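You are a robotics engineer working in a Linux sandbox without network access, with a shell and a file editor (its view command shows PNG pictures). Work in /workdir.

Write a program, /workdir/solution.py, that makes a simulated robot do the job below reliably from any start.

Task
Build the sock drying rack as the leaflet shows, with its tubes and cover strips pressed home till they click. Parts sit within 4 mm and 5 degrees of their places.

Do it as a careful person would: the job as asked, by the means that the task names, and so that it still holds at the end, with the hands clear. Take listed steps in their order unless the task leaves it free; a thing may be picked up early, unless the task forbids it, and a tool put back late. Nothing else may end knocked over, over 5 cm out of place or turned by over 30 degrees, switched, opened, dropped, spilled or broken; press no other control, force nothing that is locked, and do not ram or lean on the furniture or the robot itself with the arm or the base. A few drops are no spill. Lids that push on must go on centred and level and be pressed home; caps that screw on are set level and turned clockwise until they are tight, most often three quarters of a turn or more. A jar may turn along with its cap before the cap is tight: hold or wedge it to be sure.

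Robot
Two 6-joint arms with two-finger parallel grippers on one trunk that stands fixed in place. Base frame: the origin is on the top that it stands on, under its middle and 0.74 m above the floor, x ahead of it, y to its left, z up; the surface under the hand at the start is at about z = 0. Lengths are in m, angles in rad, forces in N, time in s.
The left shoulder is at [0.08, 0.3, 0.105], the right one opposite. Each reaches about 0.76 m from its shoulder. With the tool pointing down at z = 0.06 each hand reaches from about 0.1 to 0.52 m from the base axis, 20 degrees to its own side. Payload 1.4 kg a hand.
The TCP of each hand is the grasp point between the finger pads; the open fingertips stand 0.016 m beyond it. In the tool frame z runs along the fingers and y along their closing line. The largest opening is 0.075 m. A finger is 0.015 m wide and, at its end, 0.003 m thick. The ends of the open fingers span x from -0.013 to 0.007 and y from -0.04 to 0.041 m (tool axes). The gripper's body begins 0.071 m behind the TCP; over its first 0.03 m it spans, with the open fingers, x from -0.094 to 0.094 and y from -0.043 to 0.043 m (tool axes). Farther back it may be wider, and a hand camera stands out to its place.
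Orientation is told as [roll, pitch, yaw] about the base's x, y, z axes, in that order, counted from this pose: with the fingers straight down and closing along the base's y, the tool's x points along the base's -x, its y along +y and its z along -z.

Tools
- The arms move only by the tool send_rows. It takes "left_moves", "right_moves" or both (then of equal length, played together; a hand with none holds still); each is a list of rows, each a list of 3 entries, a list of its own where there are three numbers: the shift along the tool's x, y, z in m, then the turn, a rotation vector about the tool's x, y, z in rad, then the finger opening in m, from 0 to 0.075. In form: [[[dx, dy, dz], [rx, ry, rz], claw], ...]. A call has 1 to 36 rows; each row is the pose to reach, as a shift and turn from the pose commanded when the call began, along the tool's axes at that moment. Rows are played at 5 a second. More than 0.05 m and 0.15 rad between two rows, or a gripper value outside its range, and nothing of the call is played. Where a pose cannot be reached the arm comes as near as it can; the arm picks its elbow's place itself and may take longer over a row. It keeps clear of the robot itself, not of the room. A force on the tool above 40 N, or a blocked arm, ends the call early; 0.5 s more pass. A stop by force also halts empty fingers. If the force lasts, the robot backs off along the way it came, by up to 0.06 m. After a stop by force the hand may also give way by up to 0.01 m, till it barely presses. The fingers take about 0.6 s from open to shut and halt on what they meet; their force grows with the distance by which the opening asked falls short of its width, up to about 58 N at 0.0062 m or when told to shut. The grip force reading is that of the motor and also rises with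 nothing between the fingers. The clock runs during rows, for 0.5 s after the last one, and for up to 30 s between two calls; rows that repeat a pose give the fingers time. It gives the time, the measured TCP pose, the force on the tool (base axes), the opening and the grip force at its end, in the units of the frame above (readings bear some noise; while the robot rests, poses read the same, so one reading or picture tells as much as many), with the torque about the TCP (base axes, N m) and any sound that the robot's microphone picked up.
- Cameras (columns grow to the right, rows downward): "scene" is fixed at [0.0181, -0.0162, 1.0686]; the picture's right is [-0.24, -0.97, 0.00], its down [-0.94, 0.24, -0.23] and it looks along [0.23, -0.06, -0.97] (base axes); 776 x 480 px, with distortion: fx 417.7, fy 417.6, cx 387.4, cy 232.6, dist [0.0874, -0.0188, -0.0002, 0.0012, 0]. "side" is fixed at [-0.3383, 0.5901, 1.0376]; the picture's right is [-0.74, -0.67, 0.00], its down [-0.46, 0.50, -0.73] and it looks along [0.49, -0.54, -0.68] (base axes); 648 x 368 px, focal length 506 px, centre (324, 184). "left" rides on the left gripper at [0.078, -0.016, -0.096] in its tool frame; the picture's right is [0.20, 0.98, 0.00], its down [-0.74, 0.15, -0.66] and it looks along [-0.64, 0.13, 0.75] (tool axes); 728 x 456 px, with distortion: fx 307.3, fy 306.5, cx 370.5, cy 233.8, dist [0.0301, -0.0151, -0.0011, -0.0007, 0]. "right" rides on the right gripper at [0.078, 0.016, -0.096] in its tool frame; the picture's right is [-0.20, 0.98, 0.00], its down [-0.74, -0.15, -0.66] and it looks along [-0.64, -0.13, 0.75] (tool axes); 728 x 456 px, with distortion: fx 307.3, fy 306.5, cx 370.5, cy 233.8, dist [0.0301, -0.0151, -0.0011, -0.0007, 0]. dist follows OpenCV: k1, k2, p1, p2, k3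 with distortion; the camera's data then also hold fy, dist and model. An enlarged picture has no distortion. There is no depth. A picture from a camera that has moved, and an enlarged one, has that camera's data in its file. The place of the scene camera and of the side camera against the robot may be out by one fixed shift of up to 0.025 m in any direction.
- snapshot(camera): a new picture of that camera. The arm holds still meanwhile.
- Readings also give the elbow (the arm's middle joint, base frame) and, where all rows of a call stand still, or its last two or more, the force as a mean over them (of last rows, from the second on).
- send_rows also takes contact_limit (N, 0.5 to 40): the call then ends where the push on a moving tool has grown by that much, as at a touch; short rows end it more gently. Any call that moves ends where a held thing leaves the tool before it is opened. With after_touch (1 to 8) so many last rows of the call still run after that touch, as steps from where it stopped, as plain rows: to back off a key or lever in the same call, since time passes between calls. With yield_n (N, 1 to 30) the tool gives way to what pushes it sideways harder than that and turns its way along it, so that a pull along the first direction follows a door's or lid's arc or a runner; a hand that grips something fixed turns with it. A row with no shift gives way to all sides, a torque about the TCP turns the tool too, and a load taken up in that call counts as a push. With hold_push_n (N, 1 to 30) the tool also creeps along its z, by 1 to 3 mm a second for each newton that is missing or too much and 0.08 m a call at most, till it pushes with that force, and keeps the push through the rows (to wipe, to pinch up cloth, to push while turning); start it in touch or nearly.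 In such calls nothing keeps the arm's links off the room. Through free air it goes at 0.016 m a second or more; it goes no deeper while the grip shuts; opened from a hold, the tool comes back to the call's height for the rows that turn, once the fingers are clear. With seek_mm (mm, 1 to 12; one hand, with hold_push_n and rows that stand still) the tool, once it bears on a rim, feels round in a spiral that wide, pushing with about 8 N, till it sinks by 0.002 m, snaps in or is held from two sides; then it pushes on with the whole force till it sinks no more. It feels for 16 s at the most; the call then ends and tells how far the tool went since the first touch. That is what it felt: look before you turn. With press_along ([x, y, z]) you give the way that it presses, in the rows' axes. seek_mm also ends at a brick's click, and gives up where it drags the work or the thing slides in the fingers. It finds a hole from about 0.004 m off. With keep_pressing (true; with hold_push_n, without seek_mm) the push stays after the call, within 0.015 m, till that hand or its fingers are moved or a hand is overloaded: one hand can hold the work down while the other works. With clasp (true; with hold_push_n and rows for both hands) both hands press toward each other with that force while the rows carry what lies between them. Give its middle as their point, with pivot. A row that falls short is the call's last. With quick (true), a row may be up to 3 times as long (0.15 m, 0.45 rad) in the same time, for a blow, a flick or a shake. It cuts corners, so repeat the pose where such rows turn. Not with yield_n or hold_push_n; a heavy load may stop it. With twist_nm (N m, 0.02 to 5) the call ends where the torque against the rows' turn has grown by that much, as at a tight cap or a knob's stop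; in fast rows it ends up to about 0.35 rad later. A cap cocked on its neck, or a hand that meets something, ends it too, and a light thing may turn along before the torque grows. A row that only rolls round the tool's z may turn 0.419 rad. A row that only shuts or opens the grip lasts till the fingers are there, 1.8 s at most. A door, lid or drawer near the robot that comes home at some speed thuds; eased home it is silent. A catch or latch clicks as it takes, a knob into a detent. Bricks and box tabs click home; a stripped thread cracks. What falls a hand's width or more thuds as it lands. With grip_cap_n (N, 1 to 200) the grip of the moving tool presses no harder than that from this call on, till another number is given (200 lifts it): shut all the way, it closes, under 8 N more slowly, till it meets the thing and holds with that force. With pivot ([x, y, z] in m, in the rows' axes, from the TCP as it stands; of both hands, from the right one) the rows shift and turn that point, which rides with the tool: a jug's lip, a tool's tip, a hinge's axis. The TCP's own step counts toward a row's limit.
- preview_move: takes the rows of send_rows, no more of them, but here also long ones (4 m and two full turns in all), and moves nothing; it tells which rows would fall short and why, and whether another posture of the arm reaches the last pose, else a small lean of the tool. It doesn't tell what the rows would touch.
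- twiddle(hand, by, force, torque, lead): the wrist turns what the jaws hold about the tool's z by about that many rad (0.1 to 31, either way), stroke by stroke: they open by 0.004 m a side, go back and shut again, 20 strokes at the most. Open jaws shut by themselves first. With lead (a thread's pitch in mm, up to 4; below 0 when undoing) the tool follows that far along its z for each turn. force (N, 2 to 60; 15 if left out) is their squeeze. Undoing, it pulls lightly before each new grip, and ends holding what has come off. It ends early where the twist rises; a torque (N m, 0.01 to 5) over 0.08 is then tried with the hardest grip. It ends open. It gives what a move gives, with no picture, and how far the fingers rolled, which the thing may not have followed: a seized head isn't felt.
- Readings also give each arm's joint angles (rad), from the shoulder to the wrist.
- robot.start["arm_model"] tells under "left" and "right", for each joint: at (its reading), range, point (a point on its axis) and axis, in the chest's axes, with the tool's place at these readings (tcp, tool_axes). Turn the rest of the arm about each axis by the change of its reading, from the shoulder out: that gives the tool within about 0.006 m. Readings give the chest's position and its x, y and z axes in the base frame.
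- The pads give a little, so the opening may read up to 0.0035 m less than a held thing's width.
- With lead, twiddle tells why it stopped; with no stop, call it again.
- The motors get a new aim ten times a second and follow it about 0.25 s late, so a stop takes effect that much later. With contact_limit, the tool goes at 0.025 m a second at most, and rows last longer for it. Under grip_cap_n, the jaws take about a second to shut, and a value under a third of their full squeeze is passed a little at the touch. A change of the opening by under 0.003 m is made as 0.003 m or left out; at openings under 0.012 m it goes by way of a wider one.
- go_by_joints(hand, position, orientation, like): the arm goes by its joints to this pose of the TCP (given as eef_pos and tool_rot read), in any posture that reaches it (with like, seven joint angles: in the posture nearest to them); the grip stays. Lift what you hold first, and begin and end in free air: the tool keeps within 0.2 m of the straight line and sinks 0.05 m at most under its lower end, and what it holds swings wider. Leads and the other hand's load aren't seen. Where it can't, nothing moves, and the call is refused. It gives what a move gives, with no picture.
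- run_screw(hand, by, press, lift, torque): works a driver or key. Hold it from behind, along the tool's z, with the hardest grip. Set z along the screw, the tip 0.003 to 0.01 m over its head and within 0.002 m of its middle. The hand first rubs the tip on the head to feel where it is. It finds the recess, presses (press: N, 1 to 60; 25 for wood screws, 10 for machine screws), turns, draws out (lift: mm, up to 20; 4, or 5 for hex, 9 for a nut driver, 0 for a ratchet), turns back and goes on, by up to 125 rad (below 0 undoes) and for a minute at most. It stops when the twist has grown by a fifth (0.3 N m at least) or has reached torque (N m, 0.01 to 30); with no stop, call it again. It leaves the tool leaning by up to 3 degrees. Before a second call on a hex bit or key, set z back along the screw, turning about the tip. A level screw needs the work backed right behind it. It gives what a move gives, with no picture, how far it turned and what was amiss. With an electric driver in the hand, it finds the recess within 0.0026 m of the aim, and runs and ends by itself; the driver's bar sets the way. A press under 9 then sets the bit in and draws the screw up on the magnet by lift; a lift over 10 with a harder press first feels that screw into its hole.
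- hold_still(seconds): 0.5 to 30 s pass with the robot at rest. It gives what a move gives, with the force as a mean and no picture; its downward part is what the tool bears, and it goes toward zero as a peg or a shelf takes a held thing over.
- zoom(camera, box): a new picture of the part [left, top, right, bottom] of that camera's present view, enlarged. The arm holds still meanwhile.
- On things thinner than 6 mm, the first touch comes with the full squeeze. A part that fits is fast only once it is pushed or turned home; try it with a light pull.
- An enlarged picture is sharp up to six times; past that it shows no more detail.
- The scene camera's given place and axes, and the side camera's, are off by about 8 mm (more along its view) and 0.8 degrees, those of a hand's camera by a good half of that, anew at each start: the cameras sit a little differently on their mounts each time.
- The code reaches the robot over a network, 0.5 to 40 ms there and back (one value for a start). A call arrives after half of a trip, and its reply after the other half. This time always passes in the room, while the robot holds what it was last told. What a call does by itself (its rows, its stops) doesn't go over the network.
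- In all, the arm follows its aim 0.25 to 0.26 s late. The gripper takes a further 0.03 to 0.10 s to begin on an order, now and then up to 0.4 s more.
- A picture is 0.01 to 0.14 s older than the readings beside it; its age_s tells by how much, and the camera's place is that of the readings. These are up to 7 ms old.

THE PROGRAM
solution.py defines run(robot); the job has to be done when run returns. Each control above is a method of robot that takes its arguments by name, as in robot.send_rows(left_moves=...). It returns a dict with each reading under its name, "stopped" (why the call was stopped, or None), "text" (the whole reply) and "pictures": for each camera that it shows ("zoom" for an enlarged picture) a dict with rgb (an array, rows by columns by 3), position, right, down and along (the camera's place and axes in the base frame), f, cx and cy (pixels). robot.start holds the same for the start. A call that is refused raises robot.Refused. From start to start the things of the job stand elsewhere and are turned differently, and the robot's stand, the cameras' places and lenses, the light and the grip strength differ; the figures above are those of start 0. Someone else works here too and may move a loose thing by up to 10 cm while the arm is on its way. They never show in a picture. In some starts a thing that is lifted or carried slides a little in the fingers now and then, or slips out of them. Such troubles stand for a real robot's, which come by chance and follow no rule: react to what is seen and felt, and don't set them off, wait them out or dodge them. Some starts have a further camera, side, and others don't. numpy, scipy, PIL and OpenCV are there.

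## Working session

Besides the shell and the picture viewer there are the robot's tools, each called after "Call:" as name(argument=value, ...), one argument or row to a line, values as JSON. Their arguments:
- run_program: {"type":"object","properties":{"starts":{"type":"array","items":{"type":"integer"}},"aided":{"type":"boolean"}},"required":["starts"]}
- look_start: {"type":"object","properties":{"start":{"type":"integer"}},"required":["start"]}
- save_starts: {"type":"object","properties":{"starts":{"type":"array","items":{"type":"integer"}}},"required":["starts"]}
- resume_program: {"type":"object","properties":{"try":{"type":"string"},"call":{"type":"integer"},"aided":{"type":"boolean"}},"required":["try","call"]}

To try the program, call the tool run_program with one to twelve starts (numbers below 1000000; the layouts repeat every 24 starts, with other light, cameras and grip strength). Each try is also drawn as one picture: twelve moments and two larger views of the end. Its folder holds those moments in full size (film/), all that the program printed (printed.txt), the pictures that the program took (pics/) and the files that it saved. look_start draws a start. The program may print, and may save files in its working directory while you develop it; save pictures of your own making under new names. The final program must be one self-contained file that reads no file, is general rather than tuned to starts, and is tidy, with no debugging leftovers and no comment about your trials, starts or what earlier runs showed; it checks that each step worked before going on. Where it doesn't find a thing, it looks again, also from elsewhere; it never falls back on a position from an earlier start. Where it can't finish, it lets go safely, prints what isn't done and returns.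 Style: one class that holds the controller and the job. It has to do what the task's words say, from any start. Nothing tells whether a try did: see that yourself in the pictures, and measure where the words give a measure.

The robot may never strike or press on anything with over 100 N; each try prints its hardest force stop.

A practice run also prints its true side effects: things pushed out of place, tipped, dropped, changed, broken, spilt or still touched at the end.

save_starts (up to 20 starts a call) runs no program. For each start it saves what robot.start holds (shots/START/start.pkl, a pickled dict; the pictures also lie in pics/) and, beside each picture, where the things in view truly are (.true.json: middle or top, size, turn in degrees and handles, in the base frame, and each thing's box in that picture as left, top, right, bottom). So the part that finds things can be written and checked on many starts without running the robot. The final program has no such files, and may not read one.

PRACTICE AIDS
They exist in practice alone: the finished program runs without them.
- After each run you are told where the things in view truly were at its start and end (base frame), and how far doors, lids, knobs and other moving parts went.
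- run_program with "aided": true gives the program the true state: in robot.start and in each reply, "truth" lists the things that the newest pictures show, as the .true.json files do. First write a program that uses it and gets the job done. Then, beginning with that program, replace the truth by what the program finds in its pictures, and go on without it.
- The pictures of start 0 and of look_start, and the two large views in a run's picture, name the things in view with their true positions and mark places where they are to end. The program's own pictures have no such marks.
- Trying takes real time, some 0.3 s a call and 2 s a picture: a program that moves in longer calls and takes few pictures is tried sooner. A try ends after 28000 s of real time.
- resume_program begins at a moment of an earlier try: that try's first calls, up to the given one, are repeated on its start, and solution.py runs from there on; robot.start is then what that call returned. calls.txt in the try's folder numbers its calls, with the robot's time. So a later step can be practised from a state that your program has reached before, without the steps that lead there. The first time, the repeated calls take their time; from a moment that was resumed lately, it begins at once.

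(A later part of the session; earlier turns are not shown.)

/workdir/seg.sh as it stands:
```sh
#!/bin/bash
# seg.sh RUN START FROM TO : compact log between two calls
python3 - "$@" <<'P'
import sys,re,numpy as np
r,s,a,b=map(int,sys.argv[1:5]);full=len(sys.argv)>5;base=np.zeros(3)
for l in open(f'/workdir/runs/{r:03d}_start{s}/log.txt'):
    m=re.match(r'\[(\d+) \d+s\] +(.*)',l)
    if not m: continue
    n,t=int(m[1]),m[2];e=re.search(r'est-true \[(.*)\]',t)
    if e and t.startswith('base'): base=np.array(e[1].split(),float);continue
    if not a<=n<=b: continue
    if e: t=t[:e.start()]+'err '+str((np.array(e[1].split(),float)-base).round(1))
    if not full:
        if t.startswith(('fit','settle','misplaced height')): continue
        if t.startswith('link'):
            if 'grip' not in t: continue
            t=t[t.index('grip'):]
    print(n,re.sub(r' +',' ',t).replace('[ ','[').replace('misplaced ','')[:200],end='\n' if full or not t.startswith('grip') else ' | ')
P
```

```bash
cd /workdir && F='^[0-9]+ (base|strip) \[|ALIGN|hits|try |inspect rod|TEXT'; ./seg.sh 58 23 768 806 full 2>/dev/null | grep -v -E "$F" | cut -c1-200; grep -E "^(78[0-9]|79[0-2]) " runs/058_start23/joints.txt | cut -c1-260; sed -n 784,791p runs/058_start23/calls.txt; sed -n 1,60p src/kin.py
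```

```text
770 glide [2.6 -1.2 3. -9. -14.6 0.6] F [-2.1, 2.2, -4.3] gap 0.042
773 fit 170 left: rail 0.44/18 rod 0.91/159 strip 0.90/145 tube 1.00/2 | scene: base 0.94/161 holder 0.74/112 rail 0.87/151 rod 0.94/361 strip 0.93/288 tube 0.94/163 | right: rail 0.93/111 rod 0.98/27
773 rail true [341. 129. 174.] tilt 0 err [-1.1 0.3 -0.9]
773 strip true [341. 129. 194.] tilt 180 err [-1.7 0.5 -0.3]
773 ==== PLACED strip [0.6 -0.2 5.1]
778 fit 171 scene: base 0.97/152 holder 0.55/149 rail 0.82/117 rod 0.95/474 strip 0.92/349 tube 0.93/148
779 fit 172 scene: base 0.94/160 rail 0.87/161 rod 0.94/473 strip 0.98/348 tube 0.94/163
779 strip true [296. -90. 194.] tilt 0 err [2. -0.5 1.8]
779 strip true [341. 129. 194.] tilt 180 err [-1.7 0.3 -0.2]
779 ==== PRESS
783 fit 173 left: base 0.95/44 holder 0.94/53 rail 0.83/76 rod 0.96/295 strip 0.95/203 tube 0.86/63 | scene: base 0.94/127 holder 0.74/113 rail 0.87/163 rod 0.96/283 strip 0.98/275 tube 0.96/139
783 link [-0.4 -0.1 -1.2 -2.7 0.9 -3.4] rail [-0.1 -0.2 -0.1 -0.8 0. 0.1] base [-0.1 0.1 -0. -0.2 -0. -0.3] strip [-0. 0.2 0.1 2.9 0.3 2.3]
783 rail true [341. 129. 174.] tilt 0 err [-1.1 0.1 -0.6]
783 strip true [341. 129. 194.] tilt 180 err [-1.7 0.2 -0.2]
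784 settle [0.3 -0.4 0.6 -2.8 -2. -1.4]
785 glide [-1.6 0.2 3.6 -2.9 -5.5 -2.7] F [3.1, -0.6, 5.1] gap 0.0
786 press 14 [-1.9 -0.5 2. -2.7 -2. -3.5] F [-0.19, 0.06, 13.09]
787 STOPPED stopped in row 8 (left hand): the force on the tool passed its limit at 73 N (the readings are from after the stop); the commanded pose is now the measured one
789 press 28 [-3.1 0.7 -4.7 12.5 21.4 0.4] F [0.06, -1.34, 28.12]
790 press 34 [-3.1 1.2 -5.2 15.7 24.1 -1.2] F [-0.67, -0.21, 33.22]
792 glide [0.9 -0.2 -0.9 2.1 -3.2 -1.4] F [-4.5, 2.3, -4.9] gap 0.0
797 fit 174 left: base 0.67/9 rail 0.92/38 rod 0.90/60 strip 0.89/87 tube 0.88/41 | scene: base 0.91/84 holder 0.75/112 rail 0.93/94 rod 0.81/181 strip 1.00/174 tube 0.95/87
797 link [2. -0. -0.3 8.6 5.5 6.9] rail [-0.1 0. 0. 2.8 -0.2 -1.6] base [0.7 -0.1 -0. -0.1 0.2 1.6] strip [-0.9 -0.3 0. -1.3 0. -3.3]
797 rail true [342. 128. 174.] tilt 0 err [-2.1 1.8 -0.5]
797 strip true [342. 129. 194.] tilt 180 err [-2. 0.5 -0.2]
800 settle [-0.8 0.4 -1.4 3.1 5.6 -0.5]
801 glide [-1.5 0.4 4.5 -2.1 -4.3 -0.7] F [4.5, -2.0, 5.4] gap 0.0
802 press 14 [-2. 2.4 1.8 9.2 -1.3 0.7] F [-0.48, 0.52, 12.99]
803 press 22 [-3.3 3. -4. 20.4 16.6 0.3] F [-1.22, 0.87, 19.74]
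804 press 28 [-3.2 3.3 -6. 25.8 21.2 0.1] F [-0.02, 0.25, 26.82]
805 press 34 [-2.8 4.6 -6.9 29.3 25. 4.4] F [0.05, 0.02, 32.8]
781 left advance/press_with_fingertips/travel - 2.2907 0.1238 0.9728 1.3712 -0.0157 -0.0158 -0.4992 0.1421 1.1477 1.4616 0.0928 0.1172 0.0 0.004 0.005 0.001 0.001 0.0 -0.4952 0.1535 1.1385 1.4436 0.0803 0.1046
784 left press_with_fingertips/settle/shake - -0.4952 0.1535 1.1385 1.4436 0.0803 0.1046 -0.4987 0.0873 1.3341 1.3291 0.0958 0.1211 0.0 0.004 0.005 0.001 0.001 0.0 -0.4983 0.091 1.3376 1.329 0.0989 0.1222
785 left advance/press_with_fingertips/glide - -0.4983 0.091 1.3376 1.329 0.0989 0.1222 -0.5004 0.0491 1.4362 1.2489 0.0845 0.1155 0.0003 0.0038 0.0041 0.0003 0.0023 0.0007 -0.5003 0.0641 1.414 1.2762 0.0973 0.1221
786 left press_with_fingertips/press_home/press - -0.5003 0.0641 1.414 1.2762 0.0973 0.1221 -0.4994 0.1269 1.4729 1.3592 0.0876 0.1206 0.0003 0.0038 0.0041 0.0003 0.0023 0.0007 -0.5021 0.0651 1.4191 1.2733 0.0983 0.1206
789 left press_with_fingertips/press_home/press - -0.5024 0.0588 1.4229 1.2648 0.11 0.1161 -0.4994 0.1906 1.5336 1.4498 0.0829 0.1216 0.0 0.0 0.0 0.0 0.0 0.0 -0.5021 0.0775 1.427 1.2807 0.0945 0.1181
790 left press_with_fingertips/press_home/press - -0.5021 0.0775 1.427 1.2807 0.0945 0.1181 -0.4995 0.2162 1.5579 1.4885 0.08 0.1217 0.0 0.0 0.0 0.0 0.0 0.0 -0.5015 0.0796 1.426 1.2836 0.0939 0.1207
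791 left advance/press_with_fingertips/press_home - -0.5015 0.0796 1.426 1.2836 0.0939 0.1207 -0.4989 0.071 1.4203 1.2692 0.0968 0.1209 0.0 0.0 0.0 0.0 0.0 0.0 -0.5004 0.059 1.4235 1.264 0.1078 0.118
792 left advance/press_with_fingertips/glide - -0.5004 0.059 1.4235 1.264 0.1078 0.118 -0.4948 0.1618 1.1412 1.4759 0.0771 0.1316 0.0 0.0 0.0 0.0 0.0 0.0 -0.4992 0.1436 1.1659 1.4496 0.0942 0.1233
784 1593.7 s send_rows
785 1595.2 s send_rows
786 1598.5 s send_rows
787 1600.7 s send_rows
788 1601.5 s go_by_joints
789 1607.0 s send_rows
790 1609.0 s send_rows
791 1612.3 s send_rows
"""Builds the sock drying rack: four tubes, two rails, six rods and two cover strips, in that order.

All poses are found by fitting edge models of the parts to the pictures. The same fits
calibrate the cameras and the arms, whose readings alone are too coarse for the push fits.
"""

import contextlib
import itertools
import re
from types import SimpleNamespace

import cv2
import numpy as np
from scipy.optimize import least_squares, linear_sum_assignment
from scipy.spatial import ConvexHull
from scipy.spatial.transform import Rotation

# ---------------------------------------------------------------- poses

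EX, EY, UP = np.eye(3)
TOOL_DOWN = np.diag([-1.0, 1.0, -1.0, 1.0])


def unit(v):
    v = np.asarray(v, float)
    return v / np.maximum(np.linalg.norm(v, axis=-1, keepdims=True), 1e-12)


def shifted(offset):
    offset = np.asarray(offset, float)
    T = np.tile(np.eye(4), offset.shape[:-1] + (1, 1))
    T[..., :3, 3] = offset
    return T


def turned(axis, angle):
    """Rotation about coordinate axis 0, 1 or 2, for one angle or an array of them."""
    i, j = (axis + 1) % 3, (axis + 2) % 3
    T = np.tile(np.eye(4), np.shape(angle) + (1, 1))
    T[..., i, i] = T[..., j, j] = np.cos(angle)
    T[..., j, i] = np.sin(angle)
    T[..., i, j] = -T[..., j, i]
    return T


def inv(T):
    return np.linalg.inv(T)


def apply(T, points):
    return np.asarray(points, float) @ T[:3, :3].T + T[:3, 3]


def twist(T):
    """Shift and rotation vector of a pose, or of an array of poses."""
    return np.concatenate([T[..., :3, 3], Rotation.from_matrix(T[..., :3, :3]).as_rotvec()], -1)


def untwist(v):
    T = shifted(v[..., :3])
```

```bash
cd /workdir && ls && cat mk.sh && wc -l src/*.py && diff -rq src old/src_058; cmp solution.py old/final_050.py; ls runs 2>/dev/null | tail -5; cat brief.sh seg.sh
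```

```text
__pycache__
brief.sh
e1.py
e31.txt
e32.txt
ends.py
exp
fin.py
lay.py
lib.py
mk.sh
mk2.sh
mock.py
mont.py
old
pics
probe464.png
reach.py
resume.sh
runs
seg.sh
shots
show.py
solution.py
src
start0
sub.py
t1.py
t10.py
t11.py
t12.py
t13.py
t2.py
t20.py
t21.py
t22.py
t23.py
t24.py
t25.py
t26.py
t27.py
t28.py
t29.py
t3.py
t30.py
t31.py
t32.py
t33.py
t34.py
t35.py
t36.py
t37.py
t38.py
t39.py
t4.py
t40.pkl
t40.py
t40v.py
t41.py
t42.py
t43.py
t44.py
t45.py
t46.py
t47.py
t48.py
t49.py
t5.py
t50.py
t51.py
t52.py
t53.py
t54.py
t55.py
t56.py
t57.py
t58.py
t6.py
t60.py
t61.py
t62.py
t63.py
t7.py
t8.py
t9.py
tile.py
v
#!/bin/bash
# mk.sh [dev [extra files]] | final
cd /workdir
if [ "$1" = final ]; then cat src/{kin,shapes,vision,plan,main}.py > solution.py
else shift; cat src/{kin,shapes,vision,plan,main,draw,dev}.py "$@" > solution.py; fi
python3 -m py_compile solution.py && wc -l solution.py
   104 src/dev.py
    16 src/draw.py
   181 src/kin.py
   916 src/main.py
   332 src/plan.py
   288 src/shapes.py
   348 src/vision.py
  2185 total
058_start21
058_start22
058_start23
058_start3
058_start9
#!/bin/bash
# brief.sh RUN : one line of events per start
python3 - $1 <<'P'
import sys,re,glob
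for d in sorted(glob.glob(f'/workdir/runs/{int(sys.argv[1]):03d}_start*')):
    out=[];seen=set()
    for l in open(d+'/log.txt'):
        m=re.match(r'\[(\d+) \d+s\] +(.*)',l)
        if not m:
            if 'Error' in l and 'raise' not in l: out.append(l.strip()[:80])
            continue
        n,t=m[1],m[2];w=t.split()
        if t.startswith('==== PICK'): out.append(f'{n}:{w[2][0]}-{w[3]}')
        elif t.startswith('==== PLACED'): out[-1]+='.'
        elif t.startswith('==== LAID'): out.append('laid')
        elif t.startswith('==== PRESS'): out.append('P')
        elif t.startswith('!! MISS'): out.append('M')
        elif t.startswith('watcher False'): out.append('nw')
        elif t.startswith('!!'): out.append(f'<{n} '+re.sub(r'TROUBLE RuntimeError: |out of reach, approached as far as the arm can: row \d+|IN \[.*','',t[3:])[:70]+'>')
        elif t.startswith('TEXT'):
            for x in eval(t[t.index('['):]):
                k=re.sub(r'[\d.]+','',x)
                if x=='heard: snap': out[-1]+='*'
                elif not re.search('reach|stopped',x) and (k not in seen or 'heard' in x): seen.add(k);out.append(f'<{n} {x[:110]}>')
    print(d.split('/')[-1],' '.join(out))
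P
#!/bin/bash
# seg.sh RUN START FROM TO : compact log between two calls
python3 - "$@" <<'P'
import sys,re,numpy as np
r,s,a,b=map(int,sys.argv[1:5]);full=len(sys.argv)>5;base=np.zeros(3)
for l in open(f'/workdir/runs/{r:03d}_start{s}/log.txt'):
    m=re.match(r'\[(\d+) \d+s\] +(.*)',l)
    if not m: continue
    n,t=int(m[1]),m[2];e=re.search(r'est-true \[(.*)\]',t)
    if e and t.startswith('base'): base=np.array(e[1].split(),float);continue
    if not a<=n<=b: continue
    if e: t=t[:e.start()]+'err '+str((np.array(e[1].split(),float)-base).round(1))
    if not full:
        if t.startswith(('fit','settle','misplaced height')): continue
        if t.startswith('link'):
            if 'grip' not in t: continue
            t=t[t.index('grip'):]
    print(n,re.sub(r' +',' ',t).replace('[ ','[').replace('misplaced ','')[:200],end='\n' if full or not t.startswith('grip') else ' | ')
P
```

```bash
cd /workdir && sed -n 1,470p src/main.py
```

```text
# ---------------------------------------------------------------- the job

BAR_PATTERNS = {"base": (GREY, 0.01, 0.28, 0.21), "rail": (TEAL, 0.03, 0.215, 0.022),
                "strip": (YELLOW, 0.008, 0.215, 0.02), "rest": (WHITE, 0.024, 0.262, 0.009, NOTCHES),
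                "holder": (WOOD, 0.022, 0.23, 0.062), "rod": (WHITE, 0.01, 0.262, 0.009),
                "tube": (GREY, 0.008, 0.16, 0.014)}
LYING = {"tube": [shifted((-TUBE_LENGTH / 2, 0, TUBE_R)) @ turned(1, np.pi / 2) @ turned(2, np.pi / 2)],
         "rail": [np.eye(4)] + [shifted((0, s * 0.026, 0.016)) @ turned(0, s * 1.73) for s in (-1, 1)],
         "rod": [shifted(0.007 * UP)],
         "strip": [np.eye(4), shifted((0, STRIP_TOP / 2, HALF_WIDTH)) @ turned(0, np.pi / 2)]}
LAYING = {**LYING, "strip": [np.eye(4), shifted(0.012 * UP) @ turned(0, 0.9)]}  # one on edge is left to tip over
FIXTURES = "holder", "rest"
PARKING_YAWS = (2.3, 1.1, 0.0)
SHAKE = FRICTION * (1, 1, -1, 1, 1, 1)
PRESS_SPOTS = {"tube": [(0, 0, TUBE_LENGTH)], "strip": [(x, 0, STRIP_TOP) for x in (0, -0.08, 0.08, 0)]}
MOST_STEPS, MOST_FAILURES = 70, 10  # in all, and with one part
LEAST_SHARE = 0.62  # of a thing's outline that has to show for it to count as found
REACH = 0.75  # m from an arm's foot, beyond which nothing can be taken
DETOUR = 4  # the cost of laying a part down to take it anew
SURVEYING = (-1.7, -0.7, 0.7, 0.7, -0.7, -1.9), (1.7, 1.0, 2.4, 1.45, 0.7, 1.9)  # ranges of postures
WATCHING = (-2.2, -0.8, 0.6, -0.3, -1.25, -1.95), (2.2, 1.2, 2.6, 1.48, 1.25, 1.95)
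SEARCHES = (0.07, 11), (0.15, 8), (0.35, 5)  # how widely spots to look at are strewn, and how many must show
MEETING = np.array([0.35, 0, 0.44])  # about where one hand passes a part to the other
WIDEST_TURN = 2.0  # rad within one call, whose rotation vectors must stay well under half a turn


def play_of(thing, shift, turn):
    """How a resting thing may differ from where it is believed to be, given its looseness sideways."""
    if not thing.parent:
        upright = thing.local[2, :3] ** 2
        return spread(shift * (1 - upright) + 0.05, turn * upright + 0.02) + thing.astray * spread(0.5, (2, 0.3, 0.3))
    if thing.kind == "tube":
        lean = 0.03 if thing.parent.kind == "holder" else 1
        return spread((shift / 2, shift / 2, 0.3), (lean, lean, 0.01))
    if thing.kind == "rod":
        return spread((2 * shift, shift, 0.3), (0.01, 0.1, turn))
    return spread((shift, shift, 0.3), (0.3, 0.1, turn))


def skidding(bar, shift, turn):
    """Limits, in a lying bar's own axes, for it to skid across and swing round by so many millimetres and degrees."""
    return {"y": shift, "yaw": turn} if abs(where(bar)[2, 2]) > 0.7 else {"z": shift, "pitch": turn}


def doubt_of_guess(thing):
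    """By how many millimetres and degrees a thing may be off the place that its colour suggests."""
    if thing.kind in ("base", "holder"):
        return {"x": 33, "y": 30, "yaw": 15}
    if thing.kind != "tube":
        return {"x": 33, **skidding(thing, 9, 5)}
    if thing.parent:
        return {}
    return {"x": 12, "y": 12} if thing.local[2, 2] > 0.5 else {"x": 15, "z": 45, "pitch": 7}


def remoteness(spot):
    """How far a spot on the table is from the nearer arm's foot."""
    return min(np.linalg.norm(np.subtract(spot, foot[:2])) for foot in ARM_FOOT.values())


def core_of(thing):
    """Points along the inside of a thing."""
    return apply(where(thing), HANDLING.get(thing.kind, HANDLING["spot"]).beads[:, :3])


def poses_of(things):
    return [(thing, thing.local, thing.parent, thing.seat) for thing in things]


def restore(poses):
    for thing, local, parent, seat in poses:
        thing.local, thing.parent, thing.seat = local, parent, seat


def allow_for_sag(arm, sag):
    """Changes by how much the motors' aim is set off from the postures asked, leaving the present aim as it is."""
    arm.command, arm.sag = arm.command + sag - arm.sag, sag


def misplacement(part, pose):
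    """How far a part's mating ends are from where they would be in a pose."""
    ends = HANDLING[part.kind].ends
    return apply(where(part), ends) - apply(pose, ends)


def upside_down(part):
    """Whether a strip has fallen on its face. It looks the same then, but balks at clicking in."""
    return part.kind == "strip" and part.astray and part.balks > 1


class RackBuilder:
    """Looks at the kit, calibrates the arms on it and puts the parts in one after the other."""

    def __init__(self, robot):
        self.robot = robot
        self.troubles = RuntimeError, ValueError, robot.Refused
        self.rng = np.random.default_rng(0)
        self.arms = [make_arm(hand, robot.start) for hand in ARM_FOOT]
        self.scene = make_thing("scene", camera_pose(robot.start["pictures"]["scene"]), play=spread((8, 8, 20), 0.8))
        for camera in [self.scene] + [arm.camera for arm in self.arms]:
            camera.table = table_colour(robot.start["pictures"][camera.kind])
            camera.view = make_view(robot.start["pictures"][camera.kind], camera)
        self.body = make_thing("body", np.eye(4), shape=body_shape(where(self.scene)[2, 3]))
        self.room = make_thing("room", np.eye(4))
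        self.kit = make_kit()
        self.base = self.kit[0]
        self.seats = make_seats(self.base)
        self.things = []  # all whose place is known
        self.part, self.seat = self.base, None  # the part in work, and where it is going
        self.outset = None  # the view from above before the work begins
        self.overview = None  # the latest one with both arms out of the way
        self.in_vain = []  # where a part seemed to be but could not be had
        self.table = None  # two corners of the area that things were seen to stand on

    # ------------------------------------------------------------ moving

    def hear(self, reply):
        for arm in self.arms:
            if arm.hand + "_eef_pos" in reply:
                read_arm(arm, reply)
        self.part.clicks += len(re.findall(r"heard.*(snap|click)", reply["text"]))
        return reply

    def play(self, arm, postures, opening=None):
        """Sends the arm through the postures, one a row where the steps are short enough."""
        arm.opening = arm.opening if opening is None else opening
        if headroom(np.array(postures)).min() < -0.2:
            raise RuntimeError("a pose is out of reach")
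        arm.watching = False
        postures = [arm.command, *np.clip(postures, Q_LOW + arm.sag, Q_HIGH + arm.sag)]
        path = np.array(sum(map(paced, postures, postures[1:]), []))
        while len(path):
            moves = twist(inv(link_frames(arm.command - arm.sag)[6]) @ link_frames(path[:36] - arm.sag)[:, 6])
            moves = moves[np.maximum.accumulate(np.linalg.norm(moves[:, 3:], axis=1)) < WIDEST_TURN]
            rows = [[move[:3].tolist(), move[3:].tolist(), float(arm.opening)] for move in moves]
            reply = self.hear(self.robot.send_rows(**{arm.hand + "_moves": rows}))
            short = re.search(r"out of reach.*?row (\d+).*", reply["text"])
            if reply["stopped"] or short:
                for halted in self.arms if reply["stopped"] else [arm]:
                    halted.command, halted.sag, halted.in_step = halted.q, 0, False
                self.get_in_step(arm)
                raise RuntimeError(reply["stopped"] or short[0])
            arm.command, path = path[len(rows) - 1], path[len(rows):]
            if arm.load and not arm.opening and not self.grips(arm, arm.load):
                raise RuntimeError(f"the {arm.load.kind} has slipped out of the fingers")
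        return reply

    def get_in_step(self, arm):
        """Rows count from the commanded pose, which is uncertain after a stop; this sets it anew."""
        if not arm.in_step:
            T = shifted(ARM_FOOT[arm.hand]) @ link_frames(arm.q)[6]
            turn = Rotation.from_matrix((T @ TOOL_DOWN)[:3, :3]).as_euler("xyz")
            with contextlib.suppress(self.robot.Refused):
                reply = self.robot.go_by_joints(hand=arm.hand, position=T[:3, 3].tolist(), orientation=turn.tolist(),
                                                like=arm.readings)
                arm.command, arm.sag, arm.in_step = arm.q, 0, True
                self.hear(reply)

    def shake(self, arm, q, size):
        """Shakes the joints out of their friction, ever less."""
        swings = [q + SHAKE * swing * (-1) ** i for i, swing in enumerate(np.linspace(size, 0.7, 8))]
        self.play(arm, paced(arm.command, q, 0.012) + list(np.repeat(swings, 2, axis=0)) + [q])

    def settle(self, arm, q, tries=1):
        """Brings the free arm to rest at q, and allows in this place for what it sags off its aim."""
        for _ in range(tries):
            self.shake(arm, q, 1.6)
            allow_for_sag(arm, np.clip(arm.sag + 0.6 * (arm.q - q), -FRICTION, FRICTION))
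            miss = twist(inv(link_frames(q)[6]) @ link_frames(arm.q)[6])
            if np.linalg.norm(miss / spread(1.5, 0.6)) < 1:
                break

    def glide(self, arm, T, step=0.012, within=np.inf):
        """Moves the tool straight to T, each joint's aim leading by its friction."""
        here = where(arm.tool)
        move = twist(inv(here) @ T)
        count = 2 + int(max(np.linalg.norm(move[:3]) / step, np.linalg.norm(move[3:]) / 0.06))
        pivot = inv(self.grasp_of(arm))[:3, 3] if arm.load and T[2, 3] < here[2, 3] else (0, 0, 0)
        path = easy_posture(arm, here @ untwist(np.outer(np.linspace(0, 1, count + 1)[1:], move)), pivot)
        lead = FRICTION * np.tanh(np.diff([arm.q, *path], axis=0) * count / 0.004)
        reply = self.play(arm, list(path + lead) + [path[-1] + lead[-1]])
        for _ in range(3):
            if np.linalg.norm((where(arm.tool) - T)[:3, 3]) > within:
                lead = np.clip(arm.command - path[-1] + 0.8 * (path[-1] - arm.q), -2 * FRICTION, 2 * FRICTION)
                reply = self.play(arm, [path[-1] + lead] * 2)
        return reply

    def other(self, arm):
        return self.arms[arm is self.arms[0]]

    def obstacles(self, arm, but=None):
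        things = [thing for thing in self.things if thing not in (arm.load, but)]
        return surroundings([self.body, self.room] + things, self.other(arm))

    def space_for(self, arm):
        """A function that gives the arm's clearance in any postures, with what it holds now."""
        obstacles = self.obstacles(arm)
        load = arm.load and load_beads(arm.load.kind, self.grasp_of(arm))
        gap = arm.gap if arm.load else arm.opening
        return lambda q: np.min([clearance(arm, q, gap, load, obstacles), guard_clearance(arm, q) - 0.01,
                                 (outreach(q) - 0.02) / 2], 0)

    def travel(self, arm, goal):
        """Goes to a posture by a way that keeps clear of everything."""
        self.get_in_step(arm)
        route = headroom(goal) > 0 and find_route(arm.q, goal, self.space_for(arm), self.rng)
        if not route:
            raise RuntimeError("there is no free way for the arm")
        allow_for_sag(arm, USUAL_SAG)
        route[0], step = arm.command, 0.03 if arm.load else 0.04
        self.play(arm, sum((paced(a, b, step) for a, b in zip(route, route[1:])), []) + [goal] * 2)

    def park(self, arm, yaw=PARKING_YAWS[0]):
        """Swings the arm aside; with a part in the hand, it waits over the place where it took that."""
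        goal = arm.lifted if arm.load else np.array([yaw * np.sign(ARM_FOOT[arm.hand][1]), 0.15, 0.95, 1.4, 0, 0])
        if span(arm.command, goal) > 0.01:
            arm.bias = np.eye(4)  # it holds only near the posture in which it was seen
            self.travel(arm, goal)

    def park_both(self, yaw=PARKING_YAWS[0]):
        first, second = sorted(self.arms, key=lambda arm: not arm.watching)
        with contextlib.suppress(RuntimeError):
            self.park(first, yaw)
        self.park(second, yaw)
        self.park(first, yaw)

    def rise(self, arm, height):
        """Takes the hand straight up toward a height, as far as it reaches."""
        poses = shifted(np.linspace(0, max(height - where(arm.tool)[2, 3], 0) * UP, 20)) @ where(arm.tool)
        reached = np.minimum.accumulate(headroom(easy_posture(arm, poses))) > -0.05
        self.glide(arm, poses[max(reached.sum() - 1, 0)], 0.015)

    # ------------------------------------------------------------ looking

    def snapshot(self, camera):
        camera.view = make_view(self.hear(self.robot.snapshot(camera=camera.kind))["pictures"][camera.kind], camera)
        return camera.view

    def close_up(self, camera, things, margin=0.015):
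        """An enlarged view of some things."""
        size = camera.view.size
        pixels = np.clip(project(camera.view, extent(things, margin))[0], 0, size)
        half = np.clip((np.ptp(pixels, axis=0) / size).max(), 1 / 6, 1) * size / 2
        middle = np.clip((pixels.min(0) + pixels.max(0)) / 2, half, size - half)
        box = np.clip([middle - half, middle + half], 0, size).ravel().tolist()
        return make_view(self.hear(self.robot.zoom(camera=camera.kind, box=box))["pictures"]["zoom"], camera)

    def limbs(self):
        return [self.body] + [thing for arm in self.arms for thing in [*arm.links.values(), *arm.fingers]]

    def occluders(self):
        return self.things + self.limbs()

    def of_kind(self, *kinds):
        return [thing for thing in self.things if thing.kind in kinds]

    def group_of(self, carrier):
        """A thing with all that it carries."""
        return [thing for thing in self.kit if carrier in lineage(thing)]

    def lose(self, thing):
        """Forgets where a thing is."""
        group = self.group_of(thing)
        self.things = [other for other in self.things if other not in group]
        put(thing, where(thing), None, None)
        thing.seat, thing.clicks, thing.balks, thing.astray = None, 0, 0, thing.kind in LYING

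    def guesses(self, thing, view):
        """Yields places where a thing may be. One that went astray may have fallen over, or onto the rack."""
        colour, height, *bars = BAR_PATTERNS[thing.kind]
        if thing.astray:
            yield from filter(None, self.free_seats(thing.kind) + [thing.origin])
        if thing.kind == "tube":
            view = changes(view, self.outset) if view.camera is self.scene else view
            yield from (make_thing("seat", shifted((x, y, 0))) for x, y in match_posts(view, self.limbs()))
        former, poses = heading_of(thing.local), LYING[thing.kind] if thing.astray else [np.eye(4)]
        for level in (0, RAIL_LEVEL + RAIL_TOP)[:1 + thing.astray]:
            for x, y, heading in match_bars(view, self.limbs(), colour, level + height, *bars):
                place = shifted((x, y, level)) @ turned(2, heading + np.pi * np.round((former - heading) / np.pi))
                if remoteness((x, y)) < REACH and (not level or covers(self.base, (x, y, 0))):
                    yield from (make_thing("seat", place @ pose) for pose in poses)

    def try_out(self, thing, camera, free):
        """Fits a thing to a close-up of its guessed place and tells how well that bears it out.
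        Also gives the close-up, unless so much is hidden from above that a look from elsewhere will do better."""
        group = self.group_of(thing)
        view = self.close_up(camera, group, 0.035)
        eye = where(camera)[:3, 3]
        align([view], group, thing, self.occluders(), 3, **doubt_of_guess(thing))
        if thing.astray and not thing.parent:
            fit_edges([view], group, free, self.occluders() + group)
            rest_on(thing, self.things + [self.room], eye)
        fit = fit_edges([view], group, free, self.occluders() + group, 12)
        share, count = support(fit, group)
        vague = camera is self.scene and camera not in free and np.diag(covariance_of(fit, thing))[:2].max() > 1e-6
        core = core_of(thing)
        known = np.isfinite(cast(self.of_kind(thing.kind), eye, core)[0]).mean() > 0.6
        in_body = thing.astray and distance_to(obstacles_of([self.body]), core[None], 0)[0] < 0.001
        misses = sum(np.linalg.norm(core.mean(0) - spot) < 0.015 for spot in self.in_vain)
        if count < 40 or known or in_body:
            return 0, None
        if vague and not thing.astray:
            return min(share, LEAST_SHARE), None
        return min(share, LEAST_SHARE + (share - LEAST_SHARE) / 2 ** misses), view

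    def locate(self, thing, camera):
        """Looks for a thing with a camera, and returns the close-up that shows it.
        A thing that is only glimpsed stays missing, but its place is noted for the search."""
        group, results = self.group_of(thing), []
        free = group + [camera] * (not self.things)
        unfitted = poses_of(free)
        for place in self.guesses(thing, camera.view):
            self.set_down(thing, place)
            for part in group:
                part.play = play_of(part, 3, 1.5) if part is thing else play_of(part, 0.5, 0.3)
            share, view = self.try_out(thing, camera, free)
            results.append((share, view, poses_of(free)))
            restore(unfitted)
            if share > 0.8 and not thing.astray:
                break
        _, view, poses = max(results + [(LEAST_SHARE, None, unfitted)], key=lambda result: result[0])
        restore(poses)
        self.things += group * bool(view)
        return view

    def missing(self):
        return [thing for thing in self.kit if thing.parent is None and thing not in self.things]

    def survey(self):
        """Looks from above for all things whose place is unknown, with the arms out of the way in one way after
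        the other. The first time, this also corrects the scene camera's pose."""
        for yaw in PARKING_YAWS:
            if self.of_kind("leaflet") and not self.missing():
                break
            self.park_both(yaw)
            self.snapshot(self.scene)
            views = [view for thing in self.missing() for view in [self.locate(thing, self.scene)] if view]
            if self.of_kind("base") and not self.of_kind("leaflet"):
                fit_edges(views, self.things, self.things + [self.scene], self.occluders(), 12)
                self.things.append(make_thing("leaflet", leaflet_pose(self.scene.view, where(self.base)[:3, 3])))

    def search(self, thing):
        """Looks for a thing with the hands' cameras, around where it was last known to be."""
        for (scatter, least), arm in itertools.product(SEARCHES, [arm for arm in self.arms if not arm.load]):
            spots = np.clip(self.rng.normal(where(thing)[:3, 3], scatter, (12, 3)), (0, -0.8, 0), (0.6, 0.8, 0))
            postures = self.viewpoints(arm, WATCHING, spots, least, 0.9)
            if len(postures):
                self.park(self.other(arm))
                self.travel(arm, postures[link_frames(postures)[:, 6, 2, 3].argmax()])
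                self.look(arm)
                if self.locate(thing, arm.camera):
                    return self.park(arm)
        raise RuntimeError(f"a {thing.kind} is nowhere to be seen")

    def inspect(self):
        """Checks from above that all things are where they are believed to be, and finds those that are not."""
        self.park_both()
        self.base.local, self.base.play = levelled(self.base.local), play_of(self.base, 0.01, 0.01)
        glance = fit_edges([self.snapshot(self.scene)], self.things, [self.base], self.occluders(), 2)
        if not any(arm.load for arm in self.arms):
            self.overview = self.scene.view
        for carrier in [thing for thing in self.kit if thing.parent is None and thing in self.things]:
            group = [thing for thing in self.group_of(carrier) if thing.kind not in FIXTURES]
            disturbed = any(thing.failures for thing in [carrier] + group) and self.gone(glance, [carrier])
            if carrier.kind in FIXTURES and (disturbed or self.gone(glance, group)):
                self.lose(carrier)
                self.things += [] if self.locate(carrier, self.scene) else self.group_of(carrier)
            if carrier is self.base or any(self.gone(glance, [thing]) for thing in group):
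                free = [thing for thing in group if not self.is_fixed(thing)]
                for thing in free:
                    thing.play = play_of(thing, 2, 1) if thing is carrier else play_of(thing, 1, 0.5)
                fit = fit_edges([self.close_up(self.scene, group)], group, free, self.occluders())
                for thing in free:
                    if thing in self.things and self.gone(fit, self.group_of(thing)):
                        self.lose(thing)
        self.survey()
        due = self.unfinished()
        needed = [self.base] + [lineage(part)[-1] for part in due if part.kind == due[0].kind]
        for thing in self.missing():
            if thing in needed:
                self.search(thing)
        for part in self.kit:
            if part.seat and not self.is_fixed(part) and np.abs(misplacement(part, where(part.seat))).max() > 0.003:
                part.seat = None
                part.failures += 1

    def is_fixed(self, part):
        """Whether a part has clicked in or bears others."""
        later = list(itertools.dropwhile(part.kind.__ne__, self.seats))[1:]
        return bool(part.seat) and (part.clicks > 0 or any(other.seat for other in self.of_kind(*later)))

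    def gone(self, fit, things):
        """Whether the things should show in a fit's pictures but do so in none."""
        shares = [share for share, count in (support(fit, things, view.camera) for view in fit.views) if count > 20]
        return bool(shares) and max(shares) < 0.5

    def look(self, arm, loose=(), subject=None, sliding=None):
        """Fits the tool, its load and the loose things to the hand's picture, and to close-ups of some things
        from above and from the other hand if that is watching."""
        arms = [arm] + [other for other in self.arms if other.watching]
        views = [self.snapshot(arm.camera)]
        if subject:
            views += [self.close_up(camera, subject) for camera in [self.scene] + [other.camera for other in arms[1:]]]
        for looking in arms:
            known = min(len(looking.sightings), 5)
            looking.tool.play = spread((12, 7, 5, 4, 3, 2)[known], (3.5, 2, 1.2, 0.9, 0.7, 0.5)[known])
        marks = self.things if len(arm.sightings) > 2 or subject else self.of_kind("base", "rail", "strip")
        free, occluders = [looking.tool for looking in arms] + list(loose), self.occluders()
        if arm.load:
            arm.grip.local = arm.held_at
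            free.append(arm.grip)
        believed = poses_of(thing for thing in free if thing is not sliding)
        fit = fit_edges(views, marks, free, occluders, 9 if len(arm.sightings) > 3 else 14)
        fitted, part = poses_of(free), arm.load or sliding
        if sliding and self.has_slid(views, arm, sliding):
            restore(believed)
            held_at, rival = arm.grip.local, fit_edges(views, marks, free, occluders)
            if agreement(rival, part) > agreement(fit, part) + 3:
                arm.held_at, fit = held_at, rival
            else:
                restore(fitted)
        for looking in arms:
            self.learn(looking, fit)
        return fit

    def has_slid(self, views, arm, thing):
        """Searches farther than a fit reaches, for a part that has slid in the fingers or on the table."""
        part, across = (arm.load, {"z": 12, "pitch": 15}) if arm.load else (thing, skidding(thing, 12, 5))
        lengthwise = {"x": 40 if part.kind == "tube" else 110}
        return any([align(views, [part], thing, self.occluders(), 1, **limits) for limits in (across, lengthwise)])

    def learn(self, arm, fit):
        """Improves the arm's calibration by where a fit has shown its tool to be."""
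        share, count = support(fit, [thing for thing in self.things if thing is not arm.load], arm.camera)
        covariance = covariance_of(fit, arm.tool)
        if share > 0.65 and count > 40 and np.all(np.diag(covariance) < (0.4 * arm.tool.play) ** 2):
            arm.sightings.append((arm.q, where(arm.tool), covariance))
            arm.errors = fit_arm_errors(arm.hand, arm.sightings)
        reckoned = true_frames(arm.hand, arm.errors, arm.q)[6]
        arm.bias = inv(reckoned) @ where(arm.tool) if share > 0.5 else np.eye(4)
        arm.tool.local = reckoned @ arm.bias

    def viewpoints(self, arm, ranges, points, least, distance):
        """Free postures in which the hand's camera sees at least so many of the points within that distance."""
        q = self.rng.uniform(*ranges, (30000, 6))
        eyes = true_frames(arm.hand, arm.errors, q)[:, 6] @ arm.camera.local
        x, y, z = np.moveaxis((points - eyes[:, None, :3, 3]) @ eyes[:, :3, :3], -1, 0)
        seen = (np.abs(x) < z) & (y > -0.62 * z) & (y < 0.5 * np.abs(x) - 0.15 * z)
        seen &= x * x + y * y + z * z < distance ** 2
        q = np.vstack([q[(seen.sum(1) >= least) & (eyes[:, 2, 3] > 0.15)][:800], arm.q])
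        apart = distance_to(self.obstacles(arm), *arm_beads(arm, q, arm.opening))
        return q[:-1][((apart > (0.045 if arm.sightings else 0.06)) & (self.space_for(arm)(q) > 0.02))[:-1]]

    def post_watcher(self, arm, seat):
        """Brings the other hand to where its camera sees the held part and its seat from the side."""
        watcher, beads = self.other(arm), HANDLING[arm.load.kind].beads[:, :3]
        points = np.vstack([apply(where(thing), beads) for thing in (arm.load, seat)])
        points = points[points[:, 2] < points[:, 2].min() + 0.13]
        watcher.opening = 0.075
        for least in (len(points), len(points) // 2, len(points) // 4):
            q = self.viewpoints(watcher, WATCHING, points, least, 0.8)
            if len(q) > 5:
                break
        eyes = (true_frames(watcher.hand, watcher.errors, q)[:, 6] @ watcher.camera.local)[:, :3, 3]
        sight = eyes - points.mean(0)
        merit = (0.1 + np.abs(unit(sight) @ where(arm.tool)[:3, 1])) / (0.4 + np.linalg.norm(sight, axis=1))
        best = np.argsort(-merit)[:50]
        screens = [thing for thing in self.things if thing is not arm.load] + [*arm.links.values(), *arm.fingers]
```

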